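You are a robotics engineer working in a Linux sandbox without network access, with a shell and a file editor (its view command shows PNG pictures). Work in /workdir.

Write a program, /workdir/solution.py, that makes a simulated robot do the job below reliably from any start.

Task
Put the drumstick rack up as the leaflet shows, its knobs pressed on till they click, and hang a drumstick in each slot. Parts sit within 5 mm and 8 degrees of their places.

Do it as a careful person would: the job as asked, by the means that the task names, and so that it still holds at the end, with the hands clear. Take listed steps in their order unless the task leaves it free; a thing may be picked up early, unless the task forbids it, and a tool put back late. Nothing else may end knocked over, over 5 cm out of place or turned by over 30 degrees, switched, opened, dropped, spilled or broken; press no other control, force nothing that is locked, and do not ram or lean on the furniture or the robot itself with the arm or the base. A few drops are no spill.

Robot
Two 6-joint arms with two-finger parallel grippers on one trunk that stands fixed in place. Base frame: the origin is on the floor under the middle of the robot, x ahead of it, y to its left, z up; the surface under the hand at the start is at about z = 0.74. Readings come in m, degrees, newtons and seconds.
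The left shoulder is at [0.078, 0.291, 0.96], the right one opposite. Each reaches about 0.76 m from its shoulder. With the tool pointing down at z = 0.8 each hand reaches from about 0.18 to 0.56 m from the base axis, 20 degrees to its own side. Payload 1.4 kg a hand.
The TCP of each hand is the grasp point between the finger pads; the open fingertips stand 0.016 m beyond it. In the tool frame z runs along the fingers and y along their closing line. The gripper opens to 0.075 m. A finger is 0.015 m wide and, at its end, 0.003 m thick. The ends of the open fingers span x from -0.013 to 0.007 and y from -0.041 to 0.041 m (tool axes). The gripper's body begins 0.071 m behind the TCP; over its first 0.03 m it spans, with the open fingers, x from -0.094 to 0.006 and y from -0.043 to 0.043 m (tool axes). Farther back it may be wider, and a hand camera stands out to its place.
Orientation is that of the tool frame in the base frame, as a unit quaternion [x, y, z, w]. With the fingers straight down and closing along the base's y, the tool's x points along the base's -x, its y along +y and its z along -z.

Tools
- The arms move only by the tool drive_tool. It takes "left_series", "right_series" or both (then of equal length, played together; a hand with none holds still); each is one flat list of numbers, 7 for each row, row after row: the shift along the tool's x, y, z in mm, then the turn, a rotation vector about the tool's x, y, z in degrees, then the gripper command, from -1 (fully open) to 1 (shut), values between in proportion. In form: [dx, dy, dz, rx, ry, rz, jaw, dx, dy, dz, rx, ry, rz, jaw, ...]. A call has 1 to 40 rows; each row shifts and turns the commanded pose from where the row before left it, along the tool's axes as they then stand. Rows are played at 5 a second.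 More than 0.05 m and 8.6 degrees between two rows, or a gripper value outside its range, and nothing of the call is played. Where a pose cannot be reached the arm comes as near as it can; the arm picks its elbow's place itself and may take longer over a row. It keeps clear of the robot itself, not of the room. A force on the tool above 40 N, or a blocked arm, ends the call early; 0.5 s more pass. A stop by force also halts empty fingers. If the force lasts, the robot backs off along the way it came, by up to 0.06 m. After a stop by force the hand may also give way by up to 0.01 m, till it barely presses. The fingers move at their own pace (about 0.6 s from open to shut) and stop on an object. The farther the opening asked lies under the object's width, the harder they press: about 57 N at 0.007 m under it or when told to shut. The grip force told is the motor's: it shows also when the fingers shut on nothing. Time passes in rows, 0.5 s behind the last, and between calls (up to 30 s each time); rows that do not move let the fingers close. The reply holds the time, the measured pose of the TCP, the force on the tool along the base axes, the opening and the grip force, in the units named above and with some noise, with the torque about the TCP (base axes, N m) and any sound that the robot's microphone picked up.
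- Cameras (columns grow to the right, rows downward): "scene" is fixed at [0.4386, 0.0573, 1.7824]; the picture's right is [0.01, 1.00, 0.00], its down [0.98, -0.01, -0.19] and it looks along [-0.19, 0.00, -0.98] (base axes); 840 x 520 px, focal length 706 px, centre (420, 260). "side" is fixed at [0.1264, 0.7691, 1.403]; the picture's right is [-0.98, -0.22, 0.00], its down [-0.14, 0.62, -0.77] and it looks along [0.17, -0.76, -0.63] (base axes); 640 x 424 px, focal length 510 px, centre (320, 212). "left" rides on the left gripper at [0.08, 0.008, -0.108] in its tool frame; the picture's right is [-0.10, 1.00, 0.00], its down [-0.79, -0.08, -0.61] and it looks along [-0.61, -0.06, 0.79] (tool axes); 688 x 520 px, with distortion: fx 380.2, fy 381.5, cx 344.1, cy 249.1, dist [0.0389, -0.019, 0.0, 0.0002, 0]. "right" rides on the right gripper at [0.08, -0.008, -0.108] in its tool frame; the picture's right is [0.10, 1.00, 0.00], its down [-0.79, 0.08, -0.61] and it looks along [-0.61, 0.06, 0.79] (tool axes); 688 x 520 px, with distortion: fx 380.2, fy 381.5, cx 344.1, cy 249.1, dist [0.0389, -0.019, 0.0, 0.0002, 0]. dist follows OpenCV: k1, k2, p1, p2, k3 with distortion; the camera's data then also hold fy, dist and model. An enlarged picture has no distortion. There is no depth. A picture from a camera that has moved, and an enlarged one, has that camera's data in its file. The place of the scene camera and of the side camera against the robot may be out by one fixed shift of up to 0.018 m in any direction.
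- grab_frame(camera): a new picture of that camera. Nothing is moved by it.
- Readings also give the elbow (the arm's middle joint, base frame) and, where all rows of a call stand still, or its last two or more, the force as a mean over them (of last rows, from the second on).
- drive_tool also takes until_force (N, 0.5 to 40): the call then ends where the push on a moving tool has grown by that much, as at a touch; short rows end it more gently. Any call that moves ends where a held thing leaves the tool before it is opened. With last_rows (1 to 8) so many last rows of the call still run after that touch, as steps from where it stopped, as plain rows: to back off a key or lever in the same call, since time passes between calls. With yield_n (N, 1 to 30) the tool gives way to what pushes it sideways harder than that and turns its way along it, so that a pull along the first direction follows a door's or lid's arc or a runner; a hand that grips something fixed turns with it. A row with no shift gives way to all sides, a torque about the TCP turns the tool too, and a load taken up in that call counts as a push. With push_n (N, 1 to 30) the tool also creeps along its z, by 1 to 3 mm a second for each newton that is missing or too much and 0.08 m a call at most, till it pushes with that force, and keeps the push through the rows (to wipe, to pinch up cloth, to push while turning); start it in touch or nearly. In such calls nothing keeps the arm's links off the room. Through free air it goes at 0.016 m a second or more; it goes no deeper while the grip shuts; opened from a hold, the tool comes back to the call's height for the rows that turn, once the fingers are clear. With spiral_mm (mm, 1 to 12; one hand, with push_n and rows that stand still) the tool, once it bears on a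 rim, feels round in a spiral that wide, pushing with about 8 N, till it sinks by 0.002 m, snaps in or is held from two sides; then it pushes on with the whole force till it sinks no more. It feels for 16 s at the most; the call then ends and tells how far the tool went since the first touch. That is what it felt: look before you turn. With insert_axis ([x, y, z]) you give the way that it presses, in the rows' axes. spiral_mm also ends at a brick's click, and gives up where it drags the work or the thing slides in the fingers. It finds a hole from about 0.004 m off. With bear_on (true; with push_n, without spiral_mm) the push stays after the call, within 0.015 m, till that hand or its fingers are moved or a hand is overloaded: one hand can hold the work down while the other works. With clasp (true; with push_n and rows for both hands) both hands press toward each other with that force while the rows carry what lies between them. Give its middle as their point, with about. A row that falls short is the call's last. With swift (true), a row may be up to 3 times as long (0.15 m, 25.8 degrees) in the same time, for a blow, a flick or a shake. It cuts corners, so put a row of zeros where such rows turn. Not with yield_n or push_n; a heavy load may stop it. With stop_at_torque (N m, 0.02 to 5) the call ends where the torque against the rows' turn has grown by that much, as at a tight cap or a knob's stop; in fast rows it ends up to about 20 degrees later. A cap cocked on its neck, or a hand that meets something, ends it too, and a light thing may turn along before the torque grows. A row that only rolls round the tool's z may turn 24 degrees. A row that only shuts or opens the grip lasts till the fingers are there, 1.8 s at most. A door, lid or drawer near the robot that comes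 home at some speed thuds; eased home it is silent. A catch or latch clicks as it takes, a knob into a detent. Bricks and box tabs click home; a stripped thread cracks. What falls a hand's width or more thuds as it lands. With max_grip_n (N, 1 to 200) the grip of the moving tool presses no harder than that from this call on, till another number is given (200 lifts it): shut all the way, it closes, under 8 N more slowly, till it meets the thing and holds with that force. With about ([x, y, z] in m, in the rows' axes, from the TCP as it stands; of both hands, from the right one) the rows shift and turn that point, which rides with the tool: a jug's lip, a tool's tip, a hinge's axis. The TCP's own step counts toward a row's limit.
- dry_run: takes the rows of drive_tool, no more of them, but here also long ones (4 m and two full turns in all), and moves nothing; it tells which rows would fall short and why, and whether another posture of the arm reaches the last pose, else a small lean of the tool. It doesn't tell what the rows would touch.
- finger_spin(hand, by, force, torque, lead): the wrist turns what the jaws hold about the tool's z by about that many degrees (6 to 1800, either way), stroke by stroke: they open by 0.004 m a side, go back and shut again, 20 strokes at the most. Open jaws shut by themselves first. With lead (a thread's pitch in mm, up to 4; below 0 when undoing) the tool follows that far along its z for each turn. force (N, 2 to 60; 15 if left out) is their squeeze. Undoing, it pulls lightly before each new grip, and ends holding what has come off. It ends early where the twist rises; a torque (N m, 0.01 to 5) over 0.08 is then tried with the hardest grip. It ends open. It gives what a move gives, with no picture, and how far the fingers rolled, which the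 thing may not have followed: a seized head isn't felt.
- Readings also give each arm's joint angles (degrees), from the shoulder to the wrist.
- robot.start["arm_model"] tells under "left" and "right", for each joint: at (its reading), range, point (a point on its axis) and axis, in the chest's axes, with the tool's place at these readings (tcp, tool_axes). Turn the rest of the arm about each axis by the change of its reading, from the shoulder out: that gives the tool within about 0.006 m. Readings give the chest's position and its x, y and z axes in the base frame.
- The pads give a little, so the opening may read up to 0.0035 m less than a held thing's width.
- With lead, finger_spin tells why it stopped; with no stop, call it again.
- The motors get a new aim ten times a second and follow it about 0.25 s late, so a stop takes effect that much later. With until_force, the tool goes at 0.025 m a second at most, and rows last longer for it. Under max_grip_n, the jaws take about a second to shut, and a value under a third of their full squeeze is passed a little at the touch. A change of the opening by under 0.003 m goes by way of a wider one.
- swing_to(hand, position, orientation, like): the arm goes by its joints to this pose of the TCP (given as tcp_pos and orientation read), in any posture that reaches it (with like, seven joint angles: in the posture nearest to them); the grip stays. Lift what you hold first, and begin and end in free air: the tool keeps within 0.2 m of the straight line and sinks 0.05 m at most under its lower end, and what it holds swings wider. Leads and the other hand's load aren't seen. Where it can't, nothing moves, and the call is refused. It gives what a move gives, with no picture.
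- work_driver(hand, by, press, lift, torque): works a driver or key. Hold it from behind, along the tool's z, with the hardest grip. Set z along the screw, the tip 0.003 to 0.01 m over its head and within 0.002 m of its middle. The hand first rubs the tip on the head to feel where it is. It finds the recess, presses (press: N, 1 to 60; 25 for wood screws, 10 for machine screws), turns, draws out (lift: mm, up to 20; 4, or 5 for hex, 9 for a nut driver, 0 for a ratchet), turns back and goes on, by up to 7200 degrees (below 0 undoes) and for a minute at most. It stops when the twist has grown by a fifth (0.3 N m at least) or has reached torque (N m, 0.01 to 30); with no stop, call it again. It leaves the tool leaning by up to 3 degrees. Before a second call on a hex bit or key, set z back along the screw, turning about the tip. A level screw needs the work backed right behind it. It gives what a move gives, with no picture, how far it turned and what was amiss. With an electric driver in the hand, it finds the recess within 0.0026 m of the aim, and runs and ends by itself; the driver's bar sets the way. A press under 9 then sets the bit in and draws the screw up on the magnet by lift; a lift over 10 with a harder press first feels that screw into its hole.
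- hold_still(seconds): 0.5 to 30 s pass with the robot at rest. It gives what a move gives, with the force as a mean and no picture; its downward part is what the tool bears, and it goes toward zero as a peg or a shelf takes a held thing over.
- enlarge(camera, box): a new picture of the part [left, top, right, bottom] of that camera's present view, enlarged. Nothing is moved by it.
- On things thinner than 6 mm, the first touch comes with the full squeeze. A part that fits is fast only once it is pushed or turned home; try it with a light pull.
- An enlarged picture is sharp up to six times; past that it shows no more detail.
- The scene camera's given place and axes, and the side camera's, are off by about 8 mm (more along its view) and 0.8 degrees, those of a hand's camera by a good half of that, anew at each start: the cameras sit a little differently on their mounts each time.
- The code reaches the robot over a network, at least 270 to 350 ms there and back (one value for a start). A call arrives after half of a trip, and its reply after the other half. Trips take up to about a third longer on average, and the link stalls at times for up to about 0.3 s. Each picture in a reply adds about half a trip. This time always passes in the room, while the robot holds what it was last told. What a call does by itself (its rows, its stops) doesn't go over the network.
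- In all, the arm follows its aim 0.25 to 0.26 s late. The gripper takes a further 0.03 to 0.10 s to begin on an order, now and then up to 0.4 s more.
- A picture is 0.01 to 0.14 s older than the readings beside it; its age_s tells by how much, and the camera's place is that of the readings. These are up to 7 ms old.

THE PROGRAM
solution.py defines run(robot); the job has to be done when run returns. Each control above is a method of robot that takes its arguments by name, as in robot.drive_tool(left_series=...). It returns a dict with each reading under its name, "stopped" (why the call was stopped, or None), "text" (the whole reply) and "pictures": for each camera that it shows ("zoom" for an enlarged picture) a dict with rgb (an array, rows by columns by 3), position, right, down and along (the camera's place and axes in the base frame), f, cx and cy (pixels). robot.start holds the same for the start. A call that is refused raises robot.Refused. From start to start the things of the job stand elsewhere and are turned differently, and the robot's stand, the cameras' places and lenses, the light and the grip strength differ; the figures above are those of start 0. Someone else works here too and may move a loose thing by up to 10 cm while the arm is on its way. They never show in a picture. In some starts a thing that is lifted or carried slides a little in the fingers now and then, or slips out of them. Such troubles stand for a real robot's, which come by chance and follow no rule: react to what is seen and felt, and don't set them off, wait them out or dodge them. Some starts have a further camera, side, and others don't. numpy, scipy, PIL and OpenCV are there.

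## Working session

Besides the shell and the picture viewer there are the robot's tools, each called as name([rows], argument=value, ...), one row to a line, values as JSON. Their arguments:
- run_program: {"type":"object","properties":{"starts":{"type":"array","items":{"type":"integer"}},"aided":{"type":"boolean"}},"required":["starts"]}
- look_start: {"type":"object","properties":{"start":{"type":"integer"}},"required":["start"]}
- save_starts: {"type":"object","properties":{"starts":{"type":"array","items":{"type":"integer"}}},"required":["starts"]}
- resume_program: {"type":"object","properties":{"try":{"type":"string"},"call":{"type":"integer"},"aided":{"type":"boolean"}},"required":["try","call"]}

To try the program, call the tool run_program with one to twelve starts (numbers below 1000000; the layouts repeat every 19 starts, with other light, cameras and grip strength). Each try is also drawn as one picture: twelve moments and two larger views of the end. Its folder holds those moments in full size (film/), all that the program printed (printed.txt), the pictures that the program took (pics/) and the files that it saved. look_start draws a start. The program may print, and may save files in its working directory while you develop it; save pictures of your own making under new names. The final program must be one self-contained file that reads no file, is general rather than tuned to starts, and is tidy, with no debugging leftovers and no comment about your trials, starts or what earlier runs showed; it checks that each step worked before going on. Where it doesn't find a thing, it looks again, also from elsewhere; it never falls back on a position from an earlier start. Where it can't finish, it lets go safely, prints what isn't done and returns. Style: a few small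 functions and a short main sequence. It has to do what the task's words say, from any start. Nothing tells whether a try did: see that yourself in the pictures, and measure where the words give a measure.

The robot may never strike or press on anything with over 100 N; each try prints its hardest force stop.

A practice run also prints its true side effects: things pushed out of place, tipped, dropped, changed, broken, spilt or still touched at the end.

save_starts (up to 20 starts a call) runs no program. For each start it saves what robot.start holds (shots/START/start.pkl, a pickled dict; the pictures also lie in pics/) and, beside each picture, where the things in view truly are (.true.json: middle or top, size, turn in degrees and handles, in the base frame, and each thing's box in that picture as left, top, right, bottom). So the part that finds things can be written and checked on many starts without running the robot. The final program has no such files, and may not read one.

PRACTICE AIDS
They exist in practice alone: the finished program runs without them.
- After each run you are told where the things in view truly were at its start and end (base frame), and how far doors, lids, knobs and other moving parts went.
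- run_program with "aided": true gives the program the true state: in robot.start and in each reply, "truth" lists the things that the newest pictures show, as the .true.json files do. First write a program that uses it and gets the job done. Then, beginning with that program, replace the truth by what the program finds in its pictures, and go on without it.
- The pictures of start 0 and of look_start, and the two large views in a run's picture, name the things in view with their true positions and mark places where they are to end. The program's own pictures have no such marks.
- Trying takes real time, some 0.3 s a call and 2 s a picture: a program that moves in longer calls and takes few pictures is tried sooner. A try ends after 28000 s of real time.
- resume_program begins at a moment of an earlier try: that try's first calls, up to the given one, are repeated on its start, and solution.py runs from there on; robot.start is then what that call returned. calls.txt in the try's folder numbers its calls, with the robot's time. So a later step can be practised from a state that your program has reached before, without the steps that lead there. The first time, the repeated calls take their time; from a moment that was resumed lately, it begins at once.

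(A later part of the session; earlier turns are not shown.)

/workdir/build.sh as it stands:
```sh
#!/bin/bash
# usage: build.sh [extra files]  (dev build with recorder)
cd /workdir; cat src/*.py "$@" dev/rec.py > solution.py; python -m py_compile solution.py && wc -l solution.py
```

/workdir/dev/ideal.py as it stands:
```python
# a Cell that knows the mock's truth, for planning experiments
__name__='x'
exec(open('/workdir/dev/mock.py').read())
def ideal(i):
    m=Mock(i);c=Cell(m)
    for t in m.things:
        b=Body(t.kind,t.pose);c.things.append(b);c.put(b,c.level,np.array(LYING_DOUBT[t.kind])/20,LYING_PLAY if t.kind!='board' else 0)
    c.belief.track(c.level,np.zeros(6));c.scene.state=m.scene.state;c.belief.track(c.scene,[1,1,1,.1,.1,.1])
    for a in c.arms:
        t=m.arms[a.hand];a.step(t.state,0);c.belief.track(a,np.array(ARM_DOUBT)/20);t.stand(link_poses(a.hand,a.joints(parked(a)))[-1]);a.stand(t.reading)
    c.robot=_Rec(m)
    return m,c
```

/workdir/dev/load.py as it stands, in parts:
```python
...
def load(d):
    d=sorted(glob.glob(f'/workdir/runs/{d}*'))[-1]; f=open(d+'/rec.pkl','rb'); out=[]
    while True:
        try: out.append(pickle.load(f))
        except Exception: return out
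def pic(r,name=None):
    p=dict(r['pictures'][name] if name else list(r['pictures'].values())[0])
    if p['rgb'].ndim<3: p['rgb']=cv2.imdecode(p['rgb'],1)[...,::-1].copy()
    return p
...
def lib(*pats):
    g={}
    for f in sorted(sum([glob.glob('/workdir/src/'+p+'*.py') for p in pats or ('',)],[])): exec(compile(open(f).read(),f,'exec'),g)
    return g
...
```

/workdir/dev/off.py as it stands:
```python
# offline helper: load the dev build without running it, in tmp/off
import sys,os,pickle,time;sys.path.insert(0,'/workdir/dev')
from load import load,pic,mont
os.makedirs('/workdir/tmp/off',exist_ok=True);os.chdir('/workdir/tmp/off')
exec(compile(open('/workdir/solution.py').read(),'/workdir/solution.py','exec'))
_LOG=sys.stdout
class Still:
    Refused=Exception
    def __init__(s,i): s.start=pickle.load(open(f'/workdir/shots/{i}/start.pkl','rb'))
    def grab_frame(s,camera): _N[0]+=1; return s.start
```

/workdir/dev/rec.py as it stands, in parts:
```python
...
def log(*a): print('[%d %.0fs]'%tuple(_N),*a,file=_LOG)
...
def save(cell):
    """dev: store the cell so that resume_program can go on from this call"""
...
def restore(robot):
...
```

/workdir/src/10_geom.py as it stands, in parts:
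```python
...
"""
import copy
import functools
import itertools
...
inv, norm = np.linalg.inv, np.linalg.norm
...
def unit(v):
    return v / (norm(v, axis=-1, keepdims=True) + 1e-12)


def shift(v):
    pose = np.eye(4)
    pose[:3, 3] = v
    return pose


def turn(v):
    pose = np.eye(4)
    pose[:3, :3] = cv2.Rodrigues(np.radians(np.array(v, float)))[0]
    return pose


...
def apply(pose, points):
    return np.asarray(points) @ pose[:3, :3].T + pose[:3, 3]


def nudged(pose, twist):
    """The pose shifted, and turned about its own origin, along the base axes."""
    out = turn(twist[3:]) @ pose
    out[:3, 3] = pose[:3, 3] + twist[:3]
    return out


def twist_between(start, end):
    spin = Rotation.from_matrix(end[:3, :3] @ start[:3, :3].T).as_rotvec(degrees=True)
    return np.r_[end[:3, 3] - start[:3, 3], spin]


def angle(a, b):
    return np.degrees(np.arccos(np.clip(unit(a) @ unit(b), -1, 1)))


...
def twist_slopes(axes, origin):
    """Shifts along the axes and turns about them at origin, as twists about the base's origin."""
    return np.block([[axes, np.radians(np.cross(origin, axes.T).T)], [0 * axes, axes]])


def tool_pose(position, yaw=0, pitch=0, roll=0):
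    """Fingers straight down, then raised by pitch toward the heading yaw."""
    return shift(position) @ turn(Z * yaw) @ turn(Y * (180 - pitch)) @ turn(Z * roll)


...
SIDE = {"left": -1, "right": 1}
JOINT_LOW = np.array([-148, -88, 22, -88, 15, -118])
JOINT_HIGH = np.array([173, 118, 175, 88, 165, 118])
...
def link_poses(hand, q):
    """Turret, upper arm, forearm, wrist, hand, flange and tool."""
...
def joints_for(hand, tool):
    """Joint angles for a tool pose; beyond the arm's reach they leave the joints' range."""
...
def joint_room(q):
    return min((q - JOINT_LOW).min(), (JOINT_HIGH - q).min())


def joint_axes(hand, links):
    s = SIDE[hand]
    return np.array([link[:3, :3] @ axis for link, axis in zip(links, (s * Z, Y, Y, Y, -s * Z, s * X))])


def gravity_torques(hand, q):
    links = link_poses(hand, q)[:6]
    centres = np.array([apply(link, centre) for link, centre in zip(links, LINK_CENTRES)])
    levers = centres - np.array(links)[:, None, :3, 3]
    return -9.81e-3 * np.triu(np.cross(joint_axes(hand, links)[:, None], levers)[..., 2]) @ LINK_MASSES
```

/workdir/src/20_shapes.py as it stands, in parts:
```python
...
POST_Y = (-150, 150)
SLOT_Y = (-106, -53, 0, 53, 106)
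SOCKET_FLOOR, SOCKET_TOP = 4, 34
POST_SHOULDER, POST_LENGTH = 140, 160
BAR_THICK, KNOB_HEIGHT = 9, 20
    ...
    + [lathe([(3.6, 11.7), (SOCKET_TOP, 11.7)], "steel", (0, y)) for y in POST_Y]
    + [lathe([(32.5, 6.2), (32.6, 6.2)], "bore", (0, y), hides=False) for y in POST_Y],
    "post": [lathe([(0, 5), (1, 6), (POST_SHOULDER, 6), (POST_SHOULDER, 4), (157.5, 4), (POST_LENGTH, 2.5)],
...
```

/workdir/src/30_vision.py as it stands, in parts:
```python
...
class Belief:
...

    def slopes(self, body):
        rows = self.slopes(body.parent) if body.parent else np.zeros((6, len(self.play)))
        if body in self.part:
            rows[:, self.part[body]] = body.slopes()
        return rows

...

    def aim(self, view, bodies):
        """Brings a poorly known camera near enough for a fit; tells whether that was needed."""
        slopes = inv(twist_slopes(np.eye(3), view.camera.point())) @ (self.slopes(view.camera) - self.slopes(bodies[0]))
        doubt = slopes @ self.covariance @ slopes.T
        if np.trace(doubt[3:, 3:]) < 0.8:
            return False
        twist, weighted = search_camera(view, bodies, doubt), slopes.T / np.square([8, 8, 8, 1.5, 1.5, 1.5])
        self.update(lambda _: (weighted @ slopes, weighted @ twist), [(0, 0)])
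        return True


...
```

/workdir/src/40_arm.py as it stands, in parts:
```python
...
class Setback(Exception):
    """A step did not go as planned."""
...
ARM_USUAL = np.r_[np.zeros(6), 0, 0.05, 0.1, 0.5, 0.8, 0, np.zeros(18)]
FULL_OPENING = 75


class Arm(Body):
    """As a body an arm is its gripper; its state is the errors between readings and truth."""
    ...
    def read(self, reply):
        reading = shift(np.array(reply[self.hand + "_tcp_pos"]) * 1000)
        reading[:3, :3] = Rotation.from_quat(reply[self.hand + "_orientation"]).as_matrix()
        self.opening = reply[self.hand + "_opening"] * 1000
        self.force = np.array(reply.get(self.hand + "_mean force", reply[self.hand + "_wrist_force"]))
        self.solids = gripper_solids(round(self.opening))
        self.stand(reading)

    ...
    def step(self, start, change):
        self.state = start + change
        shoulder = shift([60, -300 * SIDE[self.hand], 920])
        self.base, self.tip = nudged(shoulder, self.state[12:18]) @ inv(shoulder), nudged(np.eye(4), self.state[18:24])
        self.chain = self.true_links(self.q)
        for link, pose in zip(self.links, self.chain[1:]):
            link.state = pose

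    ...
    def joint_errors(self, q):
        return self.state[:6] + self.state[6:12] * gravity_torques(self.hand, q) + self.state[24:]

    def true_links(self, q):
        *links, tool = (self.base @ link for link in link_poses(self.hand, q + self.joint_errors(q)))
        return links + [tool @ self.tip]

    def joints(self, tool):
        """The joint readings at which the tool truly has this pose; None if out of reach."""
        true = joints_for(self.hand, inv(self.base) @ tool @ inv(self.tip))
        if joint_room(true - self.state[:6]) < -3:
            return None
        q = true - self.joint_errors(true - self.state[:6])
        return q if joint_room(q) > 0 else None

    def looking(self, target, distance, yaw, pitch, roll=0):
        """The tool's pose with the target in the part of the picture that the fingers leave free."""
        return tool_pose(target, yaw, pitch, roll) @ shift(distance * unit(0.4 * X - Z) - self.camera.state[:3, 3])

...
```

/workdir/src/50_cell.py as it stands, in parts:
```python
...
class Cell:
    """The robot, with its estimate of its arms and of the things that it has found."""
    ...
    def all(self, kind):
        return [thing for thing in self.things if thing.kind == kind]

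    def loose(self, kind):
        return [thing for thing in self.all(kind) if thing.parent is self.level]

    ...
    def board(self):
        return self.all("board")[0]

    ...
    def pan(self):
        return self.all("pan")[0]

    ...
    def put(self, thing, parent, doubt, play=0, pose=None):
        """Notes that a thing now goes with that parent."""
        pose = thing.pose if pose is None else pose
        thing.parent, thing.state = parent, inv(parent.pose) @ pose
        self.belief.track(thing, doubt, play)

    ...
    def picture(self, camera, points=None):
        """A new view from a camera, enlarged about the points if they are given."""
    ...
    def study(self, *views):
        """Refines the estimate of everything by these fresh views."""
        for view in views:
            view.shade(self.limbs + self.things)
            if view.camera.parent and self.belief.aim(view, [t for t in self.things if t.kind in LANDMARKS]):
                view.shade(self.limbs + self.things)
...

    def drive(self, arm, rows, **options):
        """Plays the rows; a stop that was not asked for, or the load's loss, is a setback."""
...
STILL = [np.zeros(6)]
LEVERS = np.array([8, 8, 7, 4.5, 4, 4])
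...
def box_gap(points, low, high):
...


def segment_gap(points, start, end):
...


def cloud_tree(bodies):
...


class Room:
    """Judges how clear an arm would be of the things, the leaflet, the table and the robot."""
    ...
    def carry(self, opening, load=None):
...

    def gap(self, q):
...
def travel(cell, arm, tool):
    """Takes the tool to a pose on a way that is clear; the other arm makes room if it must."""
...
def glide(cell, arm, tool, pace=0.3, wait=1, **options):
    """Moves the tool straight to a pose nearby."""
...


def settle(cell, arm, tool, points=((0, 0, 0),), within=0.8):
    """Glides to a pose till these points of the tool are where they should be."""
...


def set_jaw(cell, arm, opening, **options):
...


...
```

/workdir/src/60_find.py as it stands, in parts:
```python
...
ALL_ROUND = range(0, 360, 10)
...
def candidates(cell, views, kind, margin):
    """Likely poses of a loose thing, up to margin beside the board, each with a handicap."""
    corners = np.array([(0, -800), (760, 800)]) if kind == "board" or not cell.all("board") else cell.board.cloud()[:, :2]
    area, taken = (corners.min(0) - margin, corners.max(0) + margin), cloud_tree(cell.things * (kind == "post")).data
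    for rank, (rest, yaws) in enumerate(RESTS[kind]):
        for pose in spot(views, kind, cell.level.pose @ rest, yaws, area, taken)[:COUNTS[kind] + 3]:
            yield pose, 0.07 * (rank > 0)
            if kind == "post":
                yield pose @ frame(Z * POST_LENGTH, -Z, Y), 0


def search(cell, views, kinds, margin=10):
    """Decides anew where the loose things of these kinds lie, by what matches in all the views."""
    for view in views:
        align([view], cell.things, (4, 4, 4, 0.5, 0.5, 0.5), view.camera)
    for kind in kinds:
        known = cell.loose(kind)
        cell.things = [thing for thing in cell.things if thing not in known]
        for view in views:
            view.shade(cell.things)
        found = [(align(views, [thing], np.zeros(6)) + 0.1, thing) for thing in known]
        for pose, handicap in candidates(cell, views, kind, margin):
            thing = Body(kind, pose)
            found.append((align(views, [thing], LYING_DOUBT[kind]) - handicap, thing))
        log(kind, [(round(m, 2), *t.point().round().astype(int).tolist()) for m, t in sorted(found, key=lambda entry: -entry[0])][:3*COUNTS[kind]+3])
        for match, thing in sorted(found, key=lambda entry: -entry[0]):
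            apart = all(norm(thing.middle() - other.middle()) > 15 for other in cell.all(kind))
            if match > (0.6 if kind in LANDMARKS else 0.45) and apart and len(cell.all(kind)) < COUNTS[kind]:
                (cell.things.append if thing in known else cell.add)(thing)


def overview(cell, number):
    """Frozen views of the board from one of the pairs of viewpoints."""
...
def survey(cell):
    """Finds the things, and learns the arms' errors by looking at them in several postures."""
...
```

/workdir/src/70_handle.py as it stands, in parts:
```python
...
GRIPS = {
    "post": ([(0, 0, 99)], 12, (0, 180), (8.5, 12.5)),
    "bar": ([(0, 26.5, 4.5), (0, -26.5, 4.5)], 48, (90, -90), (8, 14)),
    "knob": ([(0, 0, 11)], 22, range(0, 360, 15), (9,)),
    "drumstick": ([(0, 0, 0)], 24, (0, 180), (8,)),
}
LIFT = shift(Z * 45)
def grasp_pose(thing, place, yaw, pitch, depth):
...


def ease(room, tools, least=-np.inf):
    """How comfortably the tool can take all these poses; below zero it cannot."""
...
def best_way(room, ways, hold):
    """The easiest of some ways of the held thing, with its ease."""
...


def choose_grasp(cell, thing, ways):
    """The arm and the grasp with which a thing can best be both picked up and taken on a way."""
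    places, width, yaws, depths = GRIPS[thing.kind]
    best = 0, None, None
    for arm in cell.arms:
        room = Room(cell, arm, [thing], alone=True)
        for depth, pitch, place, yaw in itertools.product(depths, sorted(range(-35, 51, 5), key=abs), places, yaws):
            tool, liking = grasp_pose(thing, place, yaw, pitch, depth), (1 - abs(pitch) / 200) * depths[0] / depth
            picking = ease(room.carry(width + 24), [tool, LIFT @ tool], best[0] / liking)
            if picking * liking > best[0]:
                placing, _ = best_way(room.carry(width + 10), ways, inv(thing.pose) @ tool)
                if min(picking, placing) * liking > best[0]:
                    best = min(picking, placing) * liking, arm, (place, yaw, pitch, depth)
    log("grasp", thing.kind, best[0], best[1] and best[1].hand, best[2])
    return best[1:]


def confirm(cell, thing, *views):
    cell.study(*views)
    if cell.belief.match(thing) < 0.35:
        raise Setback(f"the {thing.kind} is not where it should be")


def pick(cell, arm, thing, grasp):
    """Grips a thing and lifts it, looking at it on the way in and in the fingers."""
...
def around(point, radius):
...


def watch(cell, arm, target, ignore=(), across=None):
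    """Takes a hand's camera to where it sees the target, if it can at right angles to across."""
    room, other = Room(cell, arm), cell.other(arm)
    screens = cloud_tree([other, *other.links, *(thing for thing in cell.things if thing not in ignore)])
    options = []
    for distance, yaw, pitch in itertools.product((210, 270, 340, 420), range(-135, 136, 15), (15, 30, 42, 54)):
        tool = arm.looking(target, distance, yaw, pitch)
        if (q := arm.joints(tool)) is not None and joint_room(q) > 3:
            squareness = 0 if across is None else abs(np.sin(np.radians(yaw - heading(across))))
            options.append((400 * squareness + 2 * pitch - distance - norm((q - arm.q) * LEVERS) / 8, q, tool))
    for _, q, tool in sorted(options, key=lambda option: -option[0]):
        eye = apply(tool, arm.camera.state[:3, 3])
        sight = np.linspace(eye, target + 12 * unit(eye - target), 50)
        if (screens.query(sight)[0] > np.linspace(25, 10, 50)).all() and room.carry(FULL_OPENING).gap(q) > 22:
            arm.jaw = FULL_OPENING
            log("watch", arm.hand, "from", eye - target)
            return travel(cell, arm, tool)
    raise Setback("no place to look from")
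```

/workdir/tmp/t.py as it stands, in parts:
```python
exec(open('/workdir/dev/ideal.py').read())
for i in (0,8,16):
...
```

View /workdir/tmp/a.png

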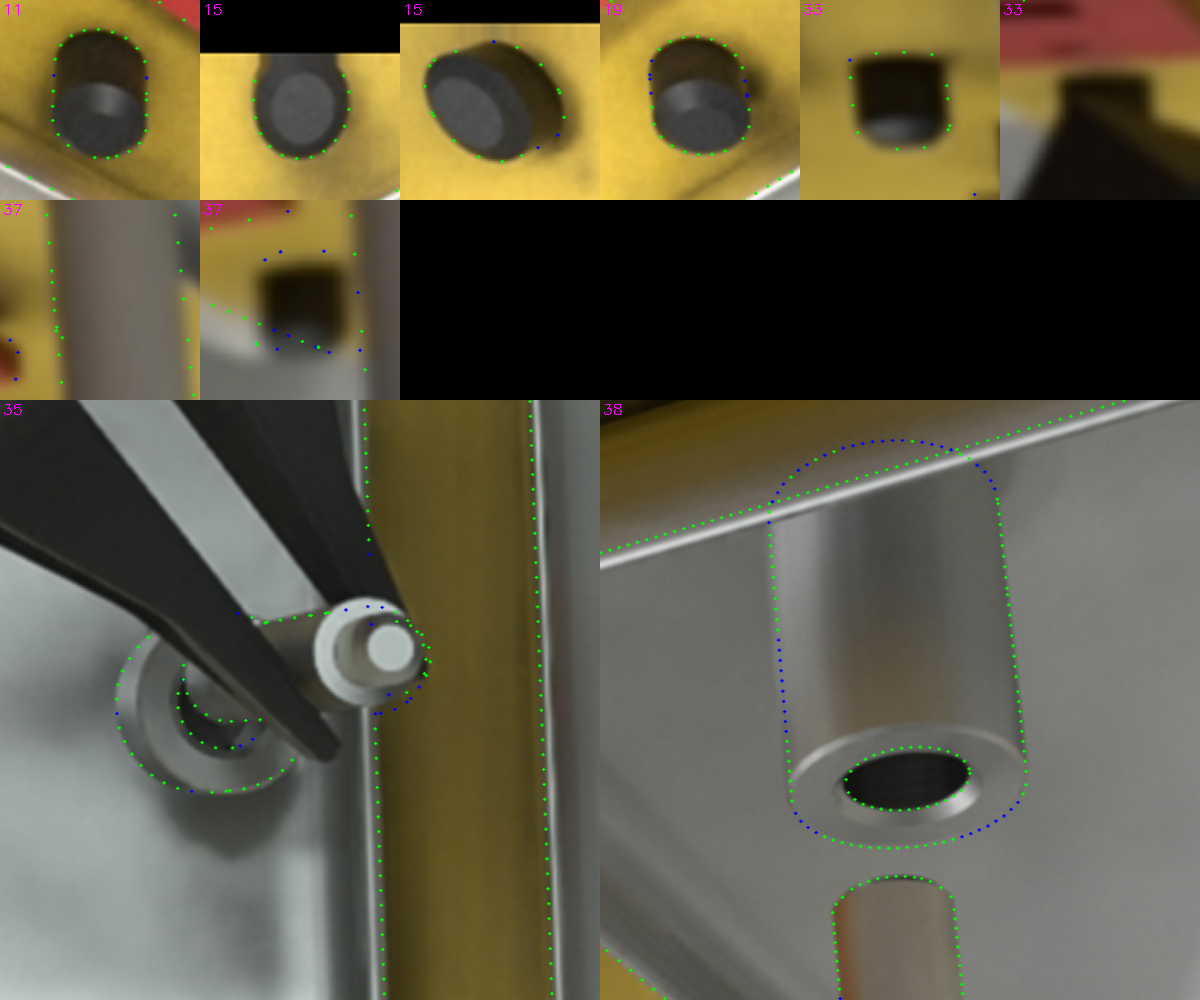

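```bash
cd /workdir; cat > tmp/q.py <<'E'
exec(open('/workdir/dev/off.py').read())
for d in('008_start0','006_start3'):
  R=[r for r in load(d) if r[3] is not None];s=R[0][3];s={**s,'pictures':{c:pic(s,c) for c in s['pictures']}}
  for h in SIDE:
    a=Arm(h,s);cmd=a.reading.copy();D=[];T=[]
    for n,i,k,r in R[1:]:
        if n!='drive_tool' or h+'_series' not in k: continue
        if r['stopped']: break
        for row in np.reshape(k[h+'_series'],(-1,7)): cmd=cmd@nudged(np.eye(4),row[:6])
        a.read(r);L=link_poses(h,a.q);ax=joint_axes(h,L)
        tau=np.cross(ax,(L[-1][:3,3]-np.array(L)[:6,:3,3])/1000)@a.force+ax@np.array(r[h+'_moment'])
        D.append(joints_for(h,cmd)-a.q);T.append(tau)
        if d[2]=='8' and h=='right' and 38<i<53: print(i,D[-1],tau)
    D,T=np.radians(D),np.array(T)
    if len(D)>5:
        dD,dT=np.diff(D,axis=0),np.diff(T,axis=0)
        print(d,h,len(D),'K',-(dD*dT).sum(0)/(dD*dD).sum(0),'corr',np.array([np.corrcoef(dD[:,j],dT[:,j])[0,1] for j in range(6)]),'sd',np.degrees(D.std(0)))
E
python tmp/q.py
```

```text
008_start0 left 7 K [ 18.4  -25.38 265.39 -48.52  -5.21   3.03] corr [-0.23  0.28 -0.87  0.33  0.59 -0.16] sd [0.17 0.24 0.24 0.41 0.41 0.31]
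39 [-0.09 -0.02 -0.03 -1.8  -0.11 -0.12] [ 0.31 -0.27  0.2  -0.02 -0.06 -0.03]
40 [-0.05 -0.17 -0.08 -1.22 -0.24 -0.2 ] [ 0.26 -0.44 -0.22 -0.14 -0.04  0.03]
41 [ 0.13 -0.15 -0.05 -1.55  0.05 -0.11] [ 0.25  2.16  1.28  0.85 -0.1   0.05]
42 [ 0.16 -0.23  0.01 -1.68  0.21 -0.11] [ 0.15  1.32  0.68  0.53 -0.09 -0.  ]
44 [ 0.1   0.08  0.   -2.07  0.29  0.02] [ 0.84  0.63  0.31  0.27 -0.27  0.08]
45 [ 0.02 -0.11  0.01 -1.46  0.23 -0.11] [ 0.06 -0.73  0.5  -0.07  0.09 -0.04]
46 [ 0.07  0.22 -0.16 -0.37  0.24 -0.03] [-0.58 -1.53 -0.6  -0.41  0.21 -0.11]
47 [ 0.08  0.19 -0.07  0.17  0.25 -0.05] [-0.46 -0.69 -0.3  -0.35  0.16  0.01]
48 [-0.   -0.16  0.17  0.34  0.19 -0.06] [-0.24 -0.63 -0.   -0.3   0.12  0.02]
49 [ 0.01 -0.16  0.07  0.64  0.32 -0.09] [ 0.01 -0.7  -1.14 -0.44 -0.11  0.06]
50 [ 0.06  0.08 -0.03  1.01  0.36 -0.15] [ 0.02 -0.07  0.09 -0.03 -0.01  0.  ]
52 [ 0.02 -0.14 -0.    1.1   0.43 -0.14] [ 0.33  0.18 -0.45 -0.03 -0.21  0.06]
008_start0 right 34 K [19.03 21.11 81.63 -8.92  5.51  4.07] corr [-0.1  -0.12 -0.42  0.17 -0.19 -0.33] sd [0.1  0.23 0.33 0.91 0.25 0.25]
```

```bash
cd /workdir; cat > tmp/q.py <<'E'
exec(open('/workdir/dev/off.py').read())
for d in sys.argv[1:]:
  R=[r for r in load(d) if r[3] is not None];s=R[0][3];s={**s,'pictures':{c:pic(s,c) for c in s['pictures']}}
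  for h in ['right']:
    a=Arm(h,s);cmd=a.reading.copy()
    for n,i,k,r in R[1:]:
        if n!='drive_tool' or h+'_series' not in k: continue
        q0=a.q
        for row in np.reshape(k[h+'_series'],(-1,7)): cmd=cmd@nudged(np.eye(4),row[:6])
        a.read(r)
        print(i,'dev',joints_for(h,cmd)-a.q,'moved',np.clip(a.q-q0,-9,9),'g4 %.2f'%gravity_torques(h,a.q)[3], (cmd-a.reading)[:3,3].round(1))
E
python tmp/q.py 008_start0
```

```text
2 dev [-0.39  0.47 -0.69  0.68 -0.36 -0.81] moved [-9.   -9.    9.    4.88 -9.   -9.  ] g4 0.38 [-0.  -1.1  1.1]
8 dev [ 0.1   0.01  0.18 -0.29  0.28  0.35] moved [ 9.   -2.45  3.74 -4.69  9.    9.  ] g4 0.47 [ 0.7  0.2 -0.8]
10 dev [-0.04 -0.3   0.52 -0.66 -0.5  -0.55] moved [ 5.37 -6.22  9.   -9.   -9.   -9.  ] g4 1.08 [-0.6  0.6 -0.3]
14 dev [-0.14 -0.04  0.25 -0.09  0.09  0.52] moved [-9.    9.   -9.    9.    5.97  9.  ] g4 0.27 [-0.1 -1.  -0.9]
18 dev [ 0.04 -0.22  0.31 -0.75  0.26  0.15] moved [ 9. -9.  9. -9.  9.  9.] g4 0.76 [1.5 0.6 0.8]
20 dev [-0.03  0.36 -0.47  0.47 -0.43 -0.39] moved [-9.  9. -9.  9. -9. -9.] g4 0.09 [-0.4  0.7 -0.3]
22 dev [-0.03  0.23 -0.29  0.06 -0.34 -0.54] moved [ 0.19  3.04  1.27 -2.52 -0.44 -0.29] g4 0.04 [ 0.6  0.5 -0.4]
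24 dev [ 0.05  0.44 -0.5   0.16 -0.25 -0.56] moved [ 0.07  1.86  1.8  -4.25  0.03 -0.04] g4 0.06 [ 0.8  0.8 -1.1]
25 dev [-0.02  0.37 -0.46  0.1  -0.11 -0.4 ] moved [ 0.07  0.07 -0.04  0.06 -0.14 -0.16] g4 0.06 [ 1.2  0.1 -0.9]
26 dev [ 0.03 -0.16 -0.48  1.01 -0.08 -0.24] moved [-0.1  -3.73 -3.24  6.61 -0.02 -0.21] g4 0.07 [-1.2  0.   3.6]
29 dev [-0.02  0.01 -0.   -1.89  0.38 -0.18] moved [ 9.   -9.    9.   -9.    9.   -7.69] g4 1.59 [2.  0.6 7.5]
30 dev [-0.06  0.   -0.15 -2.12  0.19 -0.17] moved [-0.1   2.83 -0.15 -4.61  0.77 -0.58] g4 1.59 [2.2 1.3 9.6]
39 dev [-0.09 -0.02 -0.03 -1.8  -0.11 -0.12] moved [-0.32  1.34 -0.09 -2.15 -0.01 -0.  ] g4 1.59 [1.4 1.  7.7]
40 dev [-0.05 -0.17 -0.08 -1.22 -0.24 -0.2 ] moved [-0.06  0.21  0.17 -0.5  -0.15  0.01] g4 1.59 [0.9 1.3 7.2]
41 dev [ 0.13 -0.15 -0.05 -1.55  0.05 -0.11] moved [-0.15 -0.18 -0.07  0.91 -0.42 -0.18] g4 1.59 [-0.   2.   8.1]
42 dev [ 0.16 -0.23  0.01 -1.68  0.21 -0.11] moved [ 0.15  0.1  -0.03 -0.2   0.13  0.09] g4 1.59 [-0.   1.8  9. ]
44 dev [ 0.1   0.08  0.   -2.07  0.29  0.02] moved [ 0.08  0.07  0.08 -0.12  0.01 -0.07] g4 1.59 [0.6 1.4 7.7]
45 dev [ 0.02 -0.11  0.01 -1.46  0.23 -0.11] moved [ 0.04  1.4  -0.08 -1.83  0.15  0.27] g4 1.59 [1.  0.6 7. ]
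46 dev [ 0.07  0.22 -0.16 -0.37  0.24 -0.03] moved [-0.13  0.72  0.14 -1.7  -0.04 -0.21] g4 1.59 [0.3 0.6 0.4]
47 dev [ 0.08  0.19 -0.07  0.17  0.25 -0.05] moved [ 0.08  2.18 -0.41 -1.09  0.01  0.1 ] g4 1.59 [-0.1 -0.2 -2. ]
48 dev [-0.   -0.16  0.17  0.34  0.19 -0.06] moved [ 0.1   1.59 -0.28 -0.79  0.1  -0.01] g4 1.59 [-0.  -1.2 -1. ]
49 dev [ 0.01 -0.16  0.07  0.64  0.32 -0.09] moved [-0.08  0.41  0.22 -0.75 -0.18  0.01] g4 1.59 [ 0.2 -1.2 -1.5]
50 dev [ 0.06  0.08 -0.03  1.01  0.36 -0.15] moved [-0.04  0.32 -0.1  -0.54  0.09  0.04] g4 1.59 [-0.2 -1.2 -4.7]
52 dev [ 0.02 -0.14 -0.    1.1   0.43 -0.14] moved [ 0.04 -0.15  0.03  0.23 -0.07 -0.01] g4 1.59 [ 0.3 -1.5 -3.1]
53 dev [-0.01 -0.06 -0.1   0.56  0.17 -0.07] moved [ 0.03 -0.08  0.1   0.54  0.26 -0.06] g4 1.59 [ 0.5 -0.4 -1. ]
54 dev [-0.06 -0.06  0.08 -0.1  -0.1   0.11] moved [ 2.17 -5.44  9.   -5.55  2.39  0.05] g4 1.58 [ 0.1 -0.2  0.5]
57 dev [-0.    0.39 -0.13  0.05 -0.36  0.09] moved [-9.    1.72 -9.    9.   -9.    0.11] g4 0.06 [-0.4  1.1 -1.9]
59 dev [-0.06 -0.    0.5  -0.57 -0.19 -0.02] moved [ 0.26  3.36  0.34 -2.89  0.15  0.03] g4 0.04 [-0.7  0.1 -2. ]
61 dev [ 0.11  0.28  0.26 -0.38 -0.05 -0.31] moved [-0.05  1.73  1.94 -4.25  0.05  0.07] g4 0.06 [-1.   0.6 -2.9]
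62 dev [ 0.16 -0.09  0.58 -0.53  0.18 -0.3 ] moved [ 0.09  0.57 -0.38  0.26 -0.15 -0.26] g4 0.04 [-1.2  0.2 -1.7]
63 dev [ 0.04 -0.44  0.82 -0.77  0.09 -0.24] moved [ 0.17 -0.01  0.08  0.08  0.33 -0.05] g4 0.04 [-0.6 -0.2 -0.3]
64 dev [-0.03 -0.34  0.52 -0.56  0.08 -0.25] moved [-0.04 -0.46  0.54 -0.44 -0.08  0.07] g4 0.05 [ 0.2 -0.6  0.1]
65 dev [-0.02 -0.16  0.24 -0.34  0.07 -0.25] moved [-0.01 -0.18  0.28 -0.22  0.01 -0.01] g4 0.05 [ 0.5 -0.5 -0. ]
66 dev [ 0.04 -0.24 -0.15  0.35  0.05 -0.3 ] moved [-0.1  -4.38 -2.76  6.91  0.02  0.02] g4 0.06 [-0.1 -0.1  2.3]
```

```bash
cd /workdir; python - <<'E'
def sub(p,*pairs):
    p='/workdir/src/'+p;s=open(p).read()
    for a,b in zip(pairs[::2],pairs[1::2]):
        assert a in s,(p,a);s=s.replace(a,b)
    open(p,'w').write(s)
open('/workdir/dev/sub.py','w').write('''def sub(p,*pairs):
    import glob
    p=glob.glob('/workdir/src/'+p+'*')[0] if p[0].isdigit() else '/workdir/'+p;s=open(p).read()
    for a,b in zip(pairs[::2],pairs[1::2]):
        if isinstance(a,tuple):
            i=s.index(a[0]);j=s.index(a[1],i+1) if a[1] else len(s);s=s[:i]+b+s[j:]
        else:
            assert s.count(a)==1,(p,s.count(a),a);s=s.replace(a,b)
    open(p,'w').write(s)
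''')
import sys;sys.path.insert(0,'/workdir/dev')
from sub import sub
sub('20','''"bore", (0, y), hides=False)''','''"bore", (0, y), slack=0.6, hides=False)''')
sub('30',('    def aim(self','        twist, weighted'),'''    def between(self, body, other, point):
        """The slopes and the covariance of a body's twist about a point, relative to another body."""
        slopes = inv(twist_slopes(np.eye(3), point)) @ (self.slopes(body) - self.slopes(other))
        return slopes, slopes @ self.covariance @ slopes.T

    def aim(self, view, bodies):
        """Brings a poorly known camera near enough for a fit; tells whether that was needed."""
        slopes, doubt = self.between(view.camera, bodies[0], view.camera.point())
        if np.trace(doubt[3:, 3:]) < 0.8:
            return False
''')
sub('40',('    def looking(','    def slopes('),'''    def looking(self, target, distance, yaw, pitch, roll=0, aside=0):
        """The tool's pose with the target in the part of the picture that the fingers leave free."""
        return tool_pose(target, yaw, pitch, roll) @ shift(distance * unit(np.r_[0.4, aside, -1]) - self.camera.state[:3, 3])

''')
sub('60','np.zeros(6)) + 0.1, thing)','np.zeros(6)) + 0.04, thing)','0.07 * (rank > 0)','0.15 * (rank > 0)')
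sub('70',('def watch(',None),'''def watch(cell, arm, target, doubt):
    """Takes a hand's camera to where a look at the target will shrink this doubt the most."""
    room, other = Room(cell, arm).carry(FULL_OPENING), cell.other(arm)
    screens = cloud_tree([other, *other.links, *(t for t in cell.things if cell.pan not in (t, t.parent))])
    options = []
    for view in itertools.product((200, 260, 340, 430), range(-135, 136, 15), range(5, 70, 15), [0], (-0.5, 0, 0.5)):
        tool = arm.looking(target, *view)
        if (q := arm.joints(tool)) is not None and joint_room(q) > 3:
            sight = apply(tool, arm.camera.state[:3, 3]) - target
            left = inv(inv(doubt) + (np.eye(3) - np.outer(unit(sight), unit(sight))) * (1000 / norm(sight)) ** 2)
            options.append((np.sqrt(np.diag(left) @ [1, 1, 0.5]) + norm((q - arm.q) * LEVERS) / 8000, q, tool, sight))
    for _, q, tool, sight in sorted(options, key=lambda option: option[0]):
        line = np.linspace(target, target + sight, 50)
        if (screens.query(line)[0] > np.linspace(4, 25, 50)).all() and room.gap(q) > 20:
            arm.jaw = FULL_OPENING
            log("watch", arm.hand, "from", sight)
            return travel(cell, arm, tool)
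    raise Setback("no place to look from")


def sight_in(cell, arm, targets, tolerance):
    """Looks with both hands till the held thing's place is well known at these points of the rack."""
    helper = cell.other(arm)
    confirm(cell, arm.load, cell.picture(arm.camera))
    for _ in range(3):
        doubts = [(point, cell.belief.between(arm.load, cell.pan, point)[1][:3, :3]) for point in apply(cell.pan.pose, targets)]
        point, doubt = max(doubts, key=lambda entry: np.trace(entry[1]))
        log("doubt", np.sqrt(np.diag(doubt)))
        if np.trace(doubt[:2, :2]) < tolerance ** 2:
            break
        watch(cell, helper, point, doubt)
        confirm(cell, cell.pan, cell.picture(helper.camera))
        cell.study(cell.picture(helper.camera, around(point + 10 * Z, 40)))
''')
open('/workdir/src/80_build.py','w').write('''

# ---------------------------------------------------------------- putting the rack up

BAR_SEAT = SOCKET_FLOOR + POST_SHOULDER
BAR_TOP, PIN_TIP = BAR_SEAT + BAR_THICK, SOCKET_FLOOR + POST_LENGTH
# How a part goes on the rack: the height of its seat over the pan's underside, its allowed spins,
# its way to the seat, the points where it must fit, and how well these must be known.
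Fitting = collections.namedtuple("Fitting", "height spins way fits tolerance")
FITTINGS = {
    "post": Fitting(SOCKET_FLOOR, ALL_ROUND, [(0, 0, 46), (0, 0, 35), (0, 0, -2)], [(0, 0, SOCKET_TOP)], 0.5),
    "bar": Fitting(BAR_SEAT, [0], [(0, 0, 38), (0, 0, 26), (0, 0, -1)], [(0, y, PIN_TIP) for y in POST_Y], 0.6),
    "knob": Fitting(BAR_TOP, ALL_ROUND, [(0, 0, 28), (0, 0, 16), (0, 0, 0)], [(0, 0, PIN_TIP)], 0.5),
    "drumstick": Fitting(BAR_TOP + 6, [0, 180], [(-62, 0, 7), (-36, 0, 7), (0, 0, 7), (0, 0, 4)], [(0, 0, BAR_TOP)], 1.2),
}
SEATS = ([("post", y) for y in POST_Y[::-1]] + [("bar", 0)] + [("knob", y) for y in POST_Y]
         + [("drumstick", y) for y in SLOT_Y])


def seat_ways(kind, y):
    """The ways to a seat, as poses relative to the pan; the last one is that of the hand's leaving."""
    fitting = FITTINGS[kind]
    places = np.vstack([fitting.way, LIFT[:3, 3]]) + [0, y, fitting.height]
    return [np.array([shift(place) @ turn(Z * spin) for place in places]) for spin in fitting.spins]


def misfit(cell, thing, y):
    """How far a thing is from its seat, in mm at the points where it must fit, and its lean."""
    fitting, pose = FITTINGS[thing.kind], inv(cell.pan.pose) @ thing.pose
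    points = np.array(fitting.fits) * Y
    return norm(apply(pose, points) - points - [0, y, fitting.height], axis=1).max(), angle(pose[:3, 2], Z)


def holding(arm, pose):
    """The tool's pose at which the held thing has this pose."""
    return pose @ inv(arm.load.pose) @ arm.pose


def press(cell, arm, force):
    """Bears straight down on the held thing by straining the soft joints; tells whether it clicked."""
    sinks = -(inv(twist_slopes(np.eye(3), arm.load.point())) @ arm.slopes())[2, :6]
    strains = np.linspace(0, force * sinks / STIFFNESS, 7)
    readings = [link_poses(arm.hand, arm.q + strain)[-1] for strain in (*strains[1:], *strains[::-1])]
    rows = arm.rows(readings, 1)
    for part in (rows[:6] + STILL * 2, rows[6:] + STILL * 2):
        reply = cell.drive(arm, part)
        log("press", force, arm.force, apply(inv(cell.pan.pose), arm.load.point()), arm.load.axis)
    return "click" in reply["text"]


def bring_home(cell, arm, y):
    thing, fitting = arm.load, FITTINGS[arm.load.kind]
    room = Room(cell, arm, alone=True).carry(GRIPS[thing.kind][1] + 10)
    _, way = best_way(room, [cell.pan.pose @ way for way in seat_ways(thing.kind, y)], inv(thing.pose) @ arm.pose)
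    if way is None:
        raise Setback(f"the {thing.kind} cannot be brought to its place in this grip")
    hover, entry, *onward, _ = inv(cell.pan.pose) @ way
    def show(tag, pose): log(tag, twist_between(cell.pan.pose @ pose, thing.pose), "F", arm.force)
    travel(cell, arm, holding(arm, cell.pan.pose @ shift(Z * 8) @ hover))
    show("arrived", hover)
    sight_in(cell, arm, np.array(fitting.fits) + Y * y, fitting.tolerance)
    show("seen", hover)
    points = apply(inv(arm.pose) @ thing.pose, np.array(fitting.fits) * Y)
    settle(cell, arm, holding(arm, cell.pan.pose @ entry), points)
    confirm(cell, thing, *(cell.picture(each.camera) for each in cell.arms))
    settle(cell, arm, holding(arm, cell.pan.pose @ entry), points)
    show("entry", entry)
    for pose in onward:
        glide(cell, arm, holding(arm, cell.pan.pose @ pose), pace=0.08, wait=2)
        show("onward", pose)
    if thing.kind == "knob":
        for force in (4, 8, 12, 17, 23, 30):
            press(cell, arm, force)
            if misfit(cell, thing, y)[0] < 1.5:
                break
    confirm(cell, thing, *(cell.picture(each.camera) for each in cell.arms))
    log("misfit", misfit(cell, thing, y))


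def let_go(cell, arm, parent, doubt, play):
    thing, arm.load = arm.load, None
    cell.put(thing, parent, doubt, play)
    set_jaw(cell, arm, GRIPS[thing.kind][1] + 16)
    glide(cell, arm, LIFT @ arm.pose)


def install(cell, kind, y):
    ways = [cell.pan.pose @ way for way in seat_ways(kind, y)]
    _, arm, thing, grasp = choose_grasp(cell, cell.loose(kind), ways)
    if not arm:
        raise Setback(f"no {kind} can be reached")
    pick(cell, arm, thing, grasp)
    bring_home(cell, arm, y)
    let_go(cell, arm, cell.pan, (0.7, 0.7, 2.5, 1.5, 1.5, 0.5), (1, 1, 2, 2, 2, 2))
    confirm(cell, thing, *(cell.picture(each.camera) for each in cell.arms))
    log("INSTALLED", kind, y, misfit(cell, thing, y), apply(inv(cell.pan.pose), thing.point()))
''')
sub('70',('def choose_grasp','def confirm'),'''def choose_grasp(cell, things, ways):
    """The ease, arm, thing and grasp with which best to pick one of the things up and take it on a way."""
    best = 0, None, None, None
    for thing, arm in itertools.product(things, cell.arms):
        places, width, yaws, depths = GRIPS[thing.kind]
        room = Room(cell, arm, [thing], alone=True)
        for depth, pitch, place, yaw in itertools.product(depths, sorted(range(-35, 51, 5), key=abs), places, yaws):
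            tool, liking = grasp_pose(thing, place, yaw, pitch, depth), (1 - abs(pitch) / 200) * depths[0] / depth
            picking = ease(room.carry(width + 24), [tool, LIFT @ tool], best[0] / liking)
            if picking * liking > best[0]:
                placing, _ = best_way(room.carry(width + 10), ways, inv(thing.pose) @ tool)
                if min(picking, placing) * liking > best[0]:
                    best = min(picking, placing) * liking, arm, thing, (place, yaw, pitch, depth)
    log("grasp", best[0], best[1] and (best[1].hand, best[2].kind, best[2].point()), best[3])
    return best


''')
sub('10','import copy\n','import collections\nimport copy\n')
sub('40','FULL_OPENING = 75\n','STIFFNESS = np.array([80, 80, 80, 10, 10, 10]) * 1000 * np.radians(1) ** 2\nFULL_OPENING = 75\n')
E
cat > tmp/main3.py <<'E'


def run(robot):
    cell = restore(robot)
    if not cell:
        cell = Cell(robot)
        survey(cell)
        log([(t.kind[:4], *apply(inv(cell.board.pose), t.point()).round(1).tolist()) for t in cell.things])
    for kind, y in SEATS[sum(t.parent is cell.pan for t in cell.things):]:
        save(cell)
        for attempt in range(3):
            try:
                install(cell, kind, y)
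                break
            except Setback as e:
                log("SETBACK", e)
                for arm in cell.arms:
                    if arm.load and arm.opening > 3: raise
                    if arm.load: cell.things.remove(arm.load); arm.load = None
                    arm.jaw = FULL_OPENING
                search(cell, overview(cell, 0) + overview(cell, 1), [kind])
        else: return
E
./build.sh tmp/main3.py
cat > tmp/plan.py <<'E'
exec(open('/workdir/dev/ideal.py').read())
_LOG=open('/dev/null','w')
for i in map(int,sys.argv[1:]):
    m,c=ideal(i);out=[]
    for kind,y in SEATS:
        t0=time.time();ways=[c.pan.pose@w for w in seat_ways(kind,y)]
        e,arm,t,g=choose_grasp(c,c.loose(kind),ways)
        out.append('%s%d:%s'%(kind[0],y,'%s %.0f y%d p%d d%d'%(arm.hand[0].upper(),e,*g[1:]) if arm else 'NONE')+' %.0fs'%(time.time()-t0))
        c.put(t or c.loose(kind)[0],c.pan,np.zeros(6),0,c.pan.pose@shift([0,y,FITTINGS[kind].height]))
    print(i,' | '.join(out))
E
python tmp/plan.py 0 1 2 & python tmp/plan.py 12 16 8; wait
```

```text
1297 solution.py
0 p150:R 12 y0 p-5 d8 0s | p-150:R 3 y0 p-5 d8 1s | b0:L 8 y-90 p15 d8 1s | k-150:R 12 y15 p0 d9 5s | k150:L 5 y285 p10 d9 3s | d-106:L 1 y0 p-5 d8 1s | d-53:L 0 y0 p-10 d8 1s | d0:NONE 1s | d53:NONE 0s | d106:L 5 y0 p-10 d8 0s
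1 p150:R 12 y0 p-5 d8 1s | p-150:R 6 y0 p-5 d8 1s | b0:NONE 1s | k-150:R 10 y0 p0 d9 5s | k150:NONE 2s | d-106:NONE 1s | d-53:NONE 1s | d0:NONE 1s | d53:NONE 0s | d106:NONE 1s
2 p150:R 12 y0 p-5 d8 1s | p-150:R 8 y0 p-5 d8 0s | b0:L 8 y90 p-10 d8 0s | k-150:R 7 y315 p-10 d9 9s | k150:L 7 y45 p-10 d9 5s | d-106:L 1 y0 p-5 d8 2s | d-53:L 0 y0 p-10 d8 1s | d0:NONE 0s | d53:NONE 0s | d106:L 1 y0 p-35 d8 0s
12 p150:R 12 y0 p-5 d8 1s | p-150:R 1 y0 p-5 d8 1s | b0:L 9 y-90 p10 d8 0s | k-150:R 9 y345 p-5 d9 7s | k150:L 0 y300 p50 d9 5s | d-106:L 1 y0 p-5 d8 1s | d-53:L 0 y0 p-10 d8 1s | d0:NONE 1s | d53:NONE 0s | d106:L 3 y0 p-10 d8 0s
16 p150:R 12 y0 p-5 d8 2s | p-150:R 9 y0 p-5 d8 1s | b0:L 12 y-90 p5 d8 0s | k-150:R 7 y30 p10 d9 10s | k150:L 0 y300 p45 d9 5s | d-106:L 1 y0 p-5 d8 1s | d-53:L 0 y0 p-10 d8 1s | d0:NONE 1s | d53:NONE 0s | d106:L 1 y0 p-35 d8 0s
8 p150:R 12 y0 p-5 d8 1s | p-150:R 1 y0 p-5 d12 1s | b0:NONE 1s | k-150:R 7 y30 p-5 d9 4s | k150:L 7 y240 p-10 d9 3s | d-106:NONE 1s | d-53:NONE 1s | d0:NONE 1s | d53:NONE 0s | d106:NONE 0s
```

```bash
cd /workdir; cat > dev/why.py <<'E'
exec(open('/workdir/dev/ideal.py').read())
_LOG=open('/dev/null','w')
def gaps(room,q):
    s=room;turret,_,forearm,wrist,_,_,tool=s.arm.true_links(q);hand=apply(tool,np.vstack([s.fine,s.palm]))
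    P=np.vstack([hand,*map(apply,(forearm,wrist),s.link_clouds)]);part=np.repeat(list('fpaw'),[len(s.fine),len(s.palm),*map(len,s.link_clouds)])
    x,_,z=(L:=apply(s.to_board,P)).T;o={}
    for n,g in dict(thing=s.things.query(P,distance_upper_bound=40)[0],board=box_gap(L,(-150,-440,-99),(150,440,0)),leaf=.866*(150-x)+.5*(z+8),ped=box_gap(P,(-100,-440,0),(172,440,845))).items():
        g=g-3*(part!='f');o[n+'-'+part[g.argmin()]]=g.min()
    o['self']=min(segment_gap(hand,turret[:3,3],forearm[:3,3]).min()-60,segment_gap(hand,turret[:3,3],turret[:3,3]-130*Z).min()-65)
    k=min(o,key=o.get);return o[k],k
def why(room,tools):
    a=room.arm;J=[];G=[]
    for t in tools:
        true=joints_for(a.hand,inv(a.base)@t@inv(a.tip));q=true-a.joint_errors(true-a.state[:6]);r=np.minimum(q-JOINT_LOW,JOINT_HIGH-q)
        J.append((r.min(),'j%d=%.0f'%(r.argmin()+1,q[r.argmin()])));G.append(gaps(room,q))
    return '%4.0f %-8s %4.0f %-8s'%(*min(J),*min(G))
def staged(i,n):
    m,c=ideal(i)
    for a in c.arms: a.step(ARM_USUAL,0)
    for kind,y in SEATS[:n]: c.put(c.loose(kind)[0],c.pan,np.zeros(6),0,c.pan.pose@shift([0,y,FITTINGS[kind].height]))
    return c
E
cat > tmp/q.py <<'E'
exec(open('/workdir/dev/why.py').read())
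for i in (1,2):
    c=staged(i,5);a=c.left;print('layout',i,c.board.point())
    for p in(-50,-40,-30,-20,-10,0):
        print(' pick',p,'|'.join(why(Room(c,a,[t],True).carry(48),[grasp_pose(t,(0,0,0),0,p,8),LIFT@grasp_pose(t,(0,0,0),0,p,8)]) for t in c.loose('drumstick')))
    t=c.loose('drumstick')[0]
    for p in(-90,-75,-60,-50,-40,-30,-20,-10,0):
        h=inv(t.pose)@grasp_pose(t,(0,0,0),0,p,8)
        print(' place',p,'|'.join(why(Room(c,a,[t],True).carry(34),c.pan.pose@seat_ways('drumstick',y)[0]@h) if np.trace((seat_ways('drumstick',y)[0][0]@h)[:1,2:3])>-.1 and (seat_ways('drumstick',y)[0][0]@h)[1,1]>0 else why(Room(c,a,[t],True).carry(34),c.pan.pose@seat_ways('drumstick',y)[1]@h) for y in SLOT_Y))
E
python tmp/q.py
```

```text
layout 1 [320.  90. 754.]
 pick -50   35 j3=140    -14 board-f |  11 j4=77     -11 board-f |  31 j5=134    -14 board-f |  12 j4=76     -13 board-f |  27 j5=138    -14 board-f 
 pick -40   30 j3=145      1 thing-f |  20 j4=68       1 thing-f |  38 j5=127     -2 thing-a |  21 j4=67       1 thing-f |  36 j5=129     -2 thing-p 
 pick -30   24 j3=151      1 thing-f |  28 j4=60       0 thing-f |  46 j3=129     -2 thing-w |  29 j4=59       1 thing-f |  40 j6=-78     -1 thing-p 
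 pick -20   21 j3=154      1 thing-f |  36 j4=52       1 thing-f |  42 j3=133     -3 thing-p |  35 j4=53       1 thing-f |  35 j6=-83     -2 thing-p 
 pick -10   18 j3=157      2 thing-f |  43 j4=45       1 thing-f |  36 j6=-82      1 thing-f |  41 j4=47       1 thing-f |  31 j6=-87      2 thing-p 
 pick 0   18 j3=157      2 thing-f |  42 j3=133      1 thing-f |  30 j6=-88      1 thing-f |  45 j4=43       1 thing-f |  26 j6=-92      1 thing-f 
 place -90  -14 j4=102      3 thing-f |   4 j4=84       3 thing-f |  10 j4=78       3 thing-f |  14 j4=74       3 thing-f |  16 j4=72       3 thing-f 
 place -75   16 j4=72       4 thing-f |  23 j4=65       2 thing-f |  28 j4=60       2 thing-f |  31 j4=57       2 thing-f |  33 j4=55       4 thing-f 
 place -60   34 j4=54       4 thing-f |  40 j4=48       1 thing-f |  45 j4=43       1 thing-f |  48 j4=40       1 thing-f |  41 j3=134      4 thing-f 
 place -50   36 j5=129      4 thing-f |  37 j5=128      1 thing-f |  40 j5=125      2 thing-f |  40 j3=135      1 thing-f |  33 j3=142      4 thing-f 
 place -40   26 j5=139      3 thing-f |  28 j5=137      1 thing-f |  30 j5=135      4 thing-f |  32 j3=143      1 thing-f |  24 j3=151      3 thing-f 
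 place -30   16 j5=149      2 thing-f |  18 j5=147      1 thing-f |  21 j5=144      5 thing-f |  24 j3=151      2 thing-f |  15 j3=160      2 thing-f 
 place -20    7 j5=158      2 thing-f |   9 j5=156      2 thing-f |  12 j5=153      6 thing-f |  15 j3=160      2 thing-f |   6 j3=169      2 thing-f 
 place -10   -1 j5=166    -16 ped-p   |   2 j5=163    -16 ped-p   |   5 j5=160    -16 ped-p   |   6 j3=169    -16 ped-p   |  -4 j3=179    -16 ped-p   
 place 0  -15 j4=-103    -3 ped-p   | -20 j4=-108    -3 ped-p   | -27 j4=-115    -3 ped-p   | -35 j4=-123    -3 ped-p   | -52 j4=-140    -3 ped-p   
layout 2 [370. 140. 754.]
 pick -50   28 j5=137    -14 board-f |  -3 j4=91     -11 board-f |  27 j5=138    -14 board-f |  -7 j4=95     -13 board-f |  25 j5=140    -14 board-f 
 pick -40   33 j3=142      1 thing-f |   8 j4=80       1 thing-f |  36 j5=129     -2 thing-w |   5 j4=83       1 thing-f |  35 j6=-83     -2 thing-p 
 pick -30   30 j3=145      1 thing-f |  18 j4=70       0 thing-f |  37 j6=-81     -1 thing-p |  16 j4=72       1 thing-f |  31 j6=-87     -1 thing-p 
 pick -20   29 j3=146      1 thing-f |  27 j4=61       1 thing-f |  31 j6=-87     -3 thing-p |  24 j4=64       1 thing-f |  27 j6=-91     -2 thing-p 
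 pick -10   25 j6=-93      2 thing-f |  36 j4=52       1 thing-f |  26 j6=-92      1 thing-f |  31 j4=57       1 thing-f |  23 j6=-95      2 thing-p 
 pick 0   18 j6=-100     2 thing-f |  44 j4=44       1 thing-f |  21 j6=-97      1 thing-f |  37 j4=51       1 thing-f |  19 j6=-99      1 thing-f 
 place -90  -13 j4=101      3 thing-f |   1 j4=87       3 thing-f |   7 j4=81       3 thing-f |  11 j4=77       3 thing-f |  13 j4=75       3 thing-f 
 place -75   18 j4=70       4 thing-f |  25 j4=63       2 thing-f |  29 j4=59       2 thing-f |  31 j4=57       2 thing-f |  33 j4=55       4 thing-f 
 place -60   40 j4=48       4 thing-f |  45 j4=43       1 thing-f |  49 j4=39       1 thing-f |  49 j3=126      1 thing-f |  44 j3=131      4 thing-f 
 place -50   41 j5=124      4 thing-f |  44 j5=121      1 thing-f |  46 j3=129      2 thing-f |  39 j3=136      1 thing-f |  34 j3=141      4 thing-f 
 place -40   32 j5=133      3 thing-f |  35 j5=130      1 thing-f |  37 j3=138      4 thing-f |  29 j3=146      1 thing-f |  24 j3=151      3 thing-f 
 place -30   23 j5=142      2 thing-f |  27 j5=138      1 thing-f |  28 j3=147      5 thing-f |  20 j3=155      2 thing-f |  14 j3=161      2 thing-f 
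 place -20   15 j5=150      2 thing-f |  20 j5=145      2 thing-f |  19 j3=156      6 thing-f |  10 j3=165      2 thing-f |   4 j3=171      2 thing-f 
 place -10   10 j5=155      3 thing-f |  15 j5=150      3 thing-f |  11 j3=164      4 thing-f |   2 j3=173      3 thing-f |  -4 j3=179      3 thing-f 
 place 0  -10 j4=-98      2 thing-f | -16 j4=-104     2 thing-f | -23 j4=-111     2 thing-f | -32 j4=-120     2 thing-f | -46 j4=-134     2 thing-f 
```

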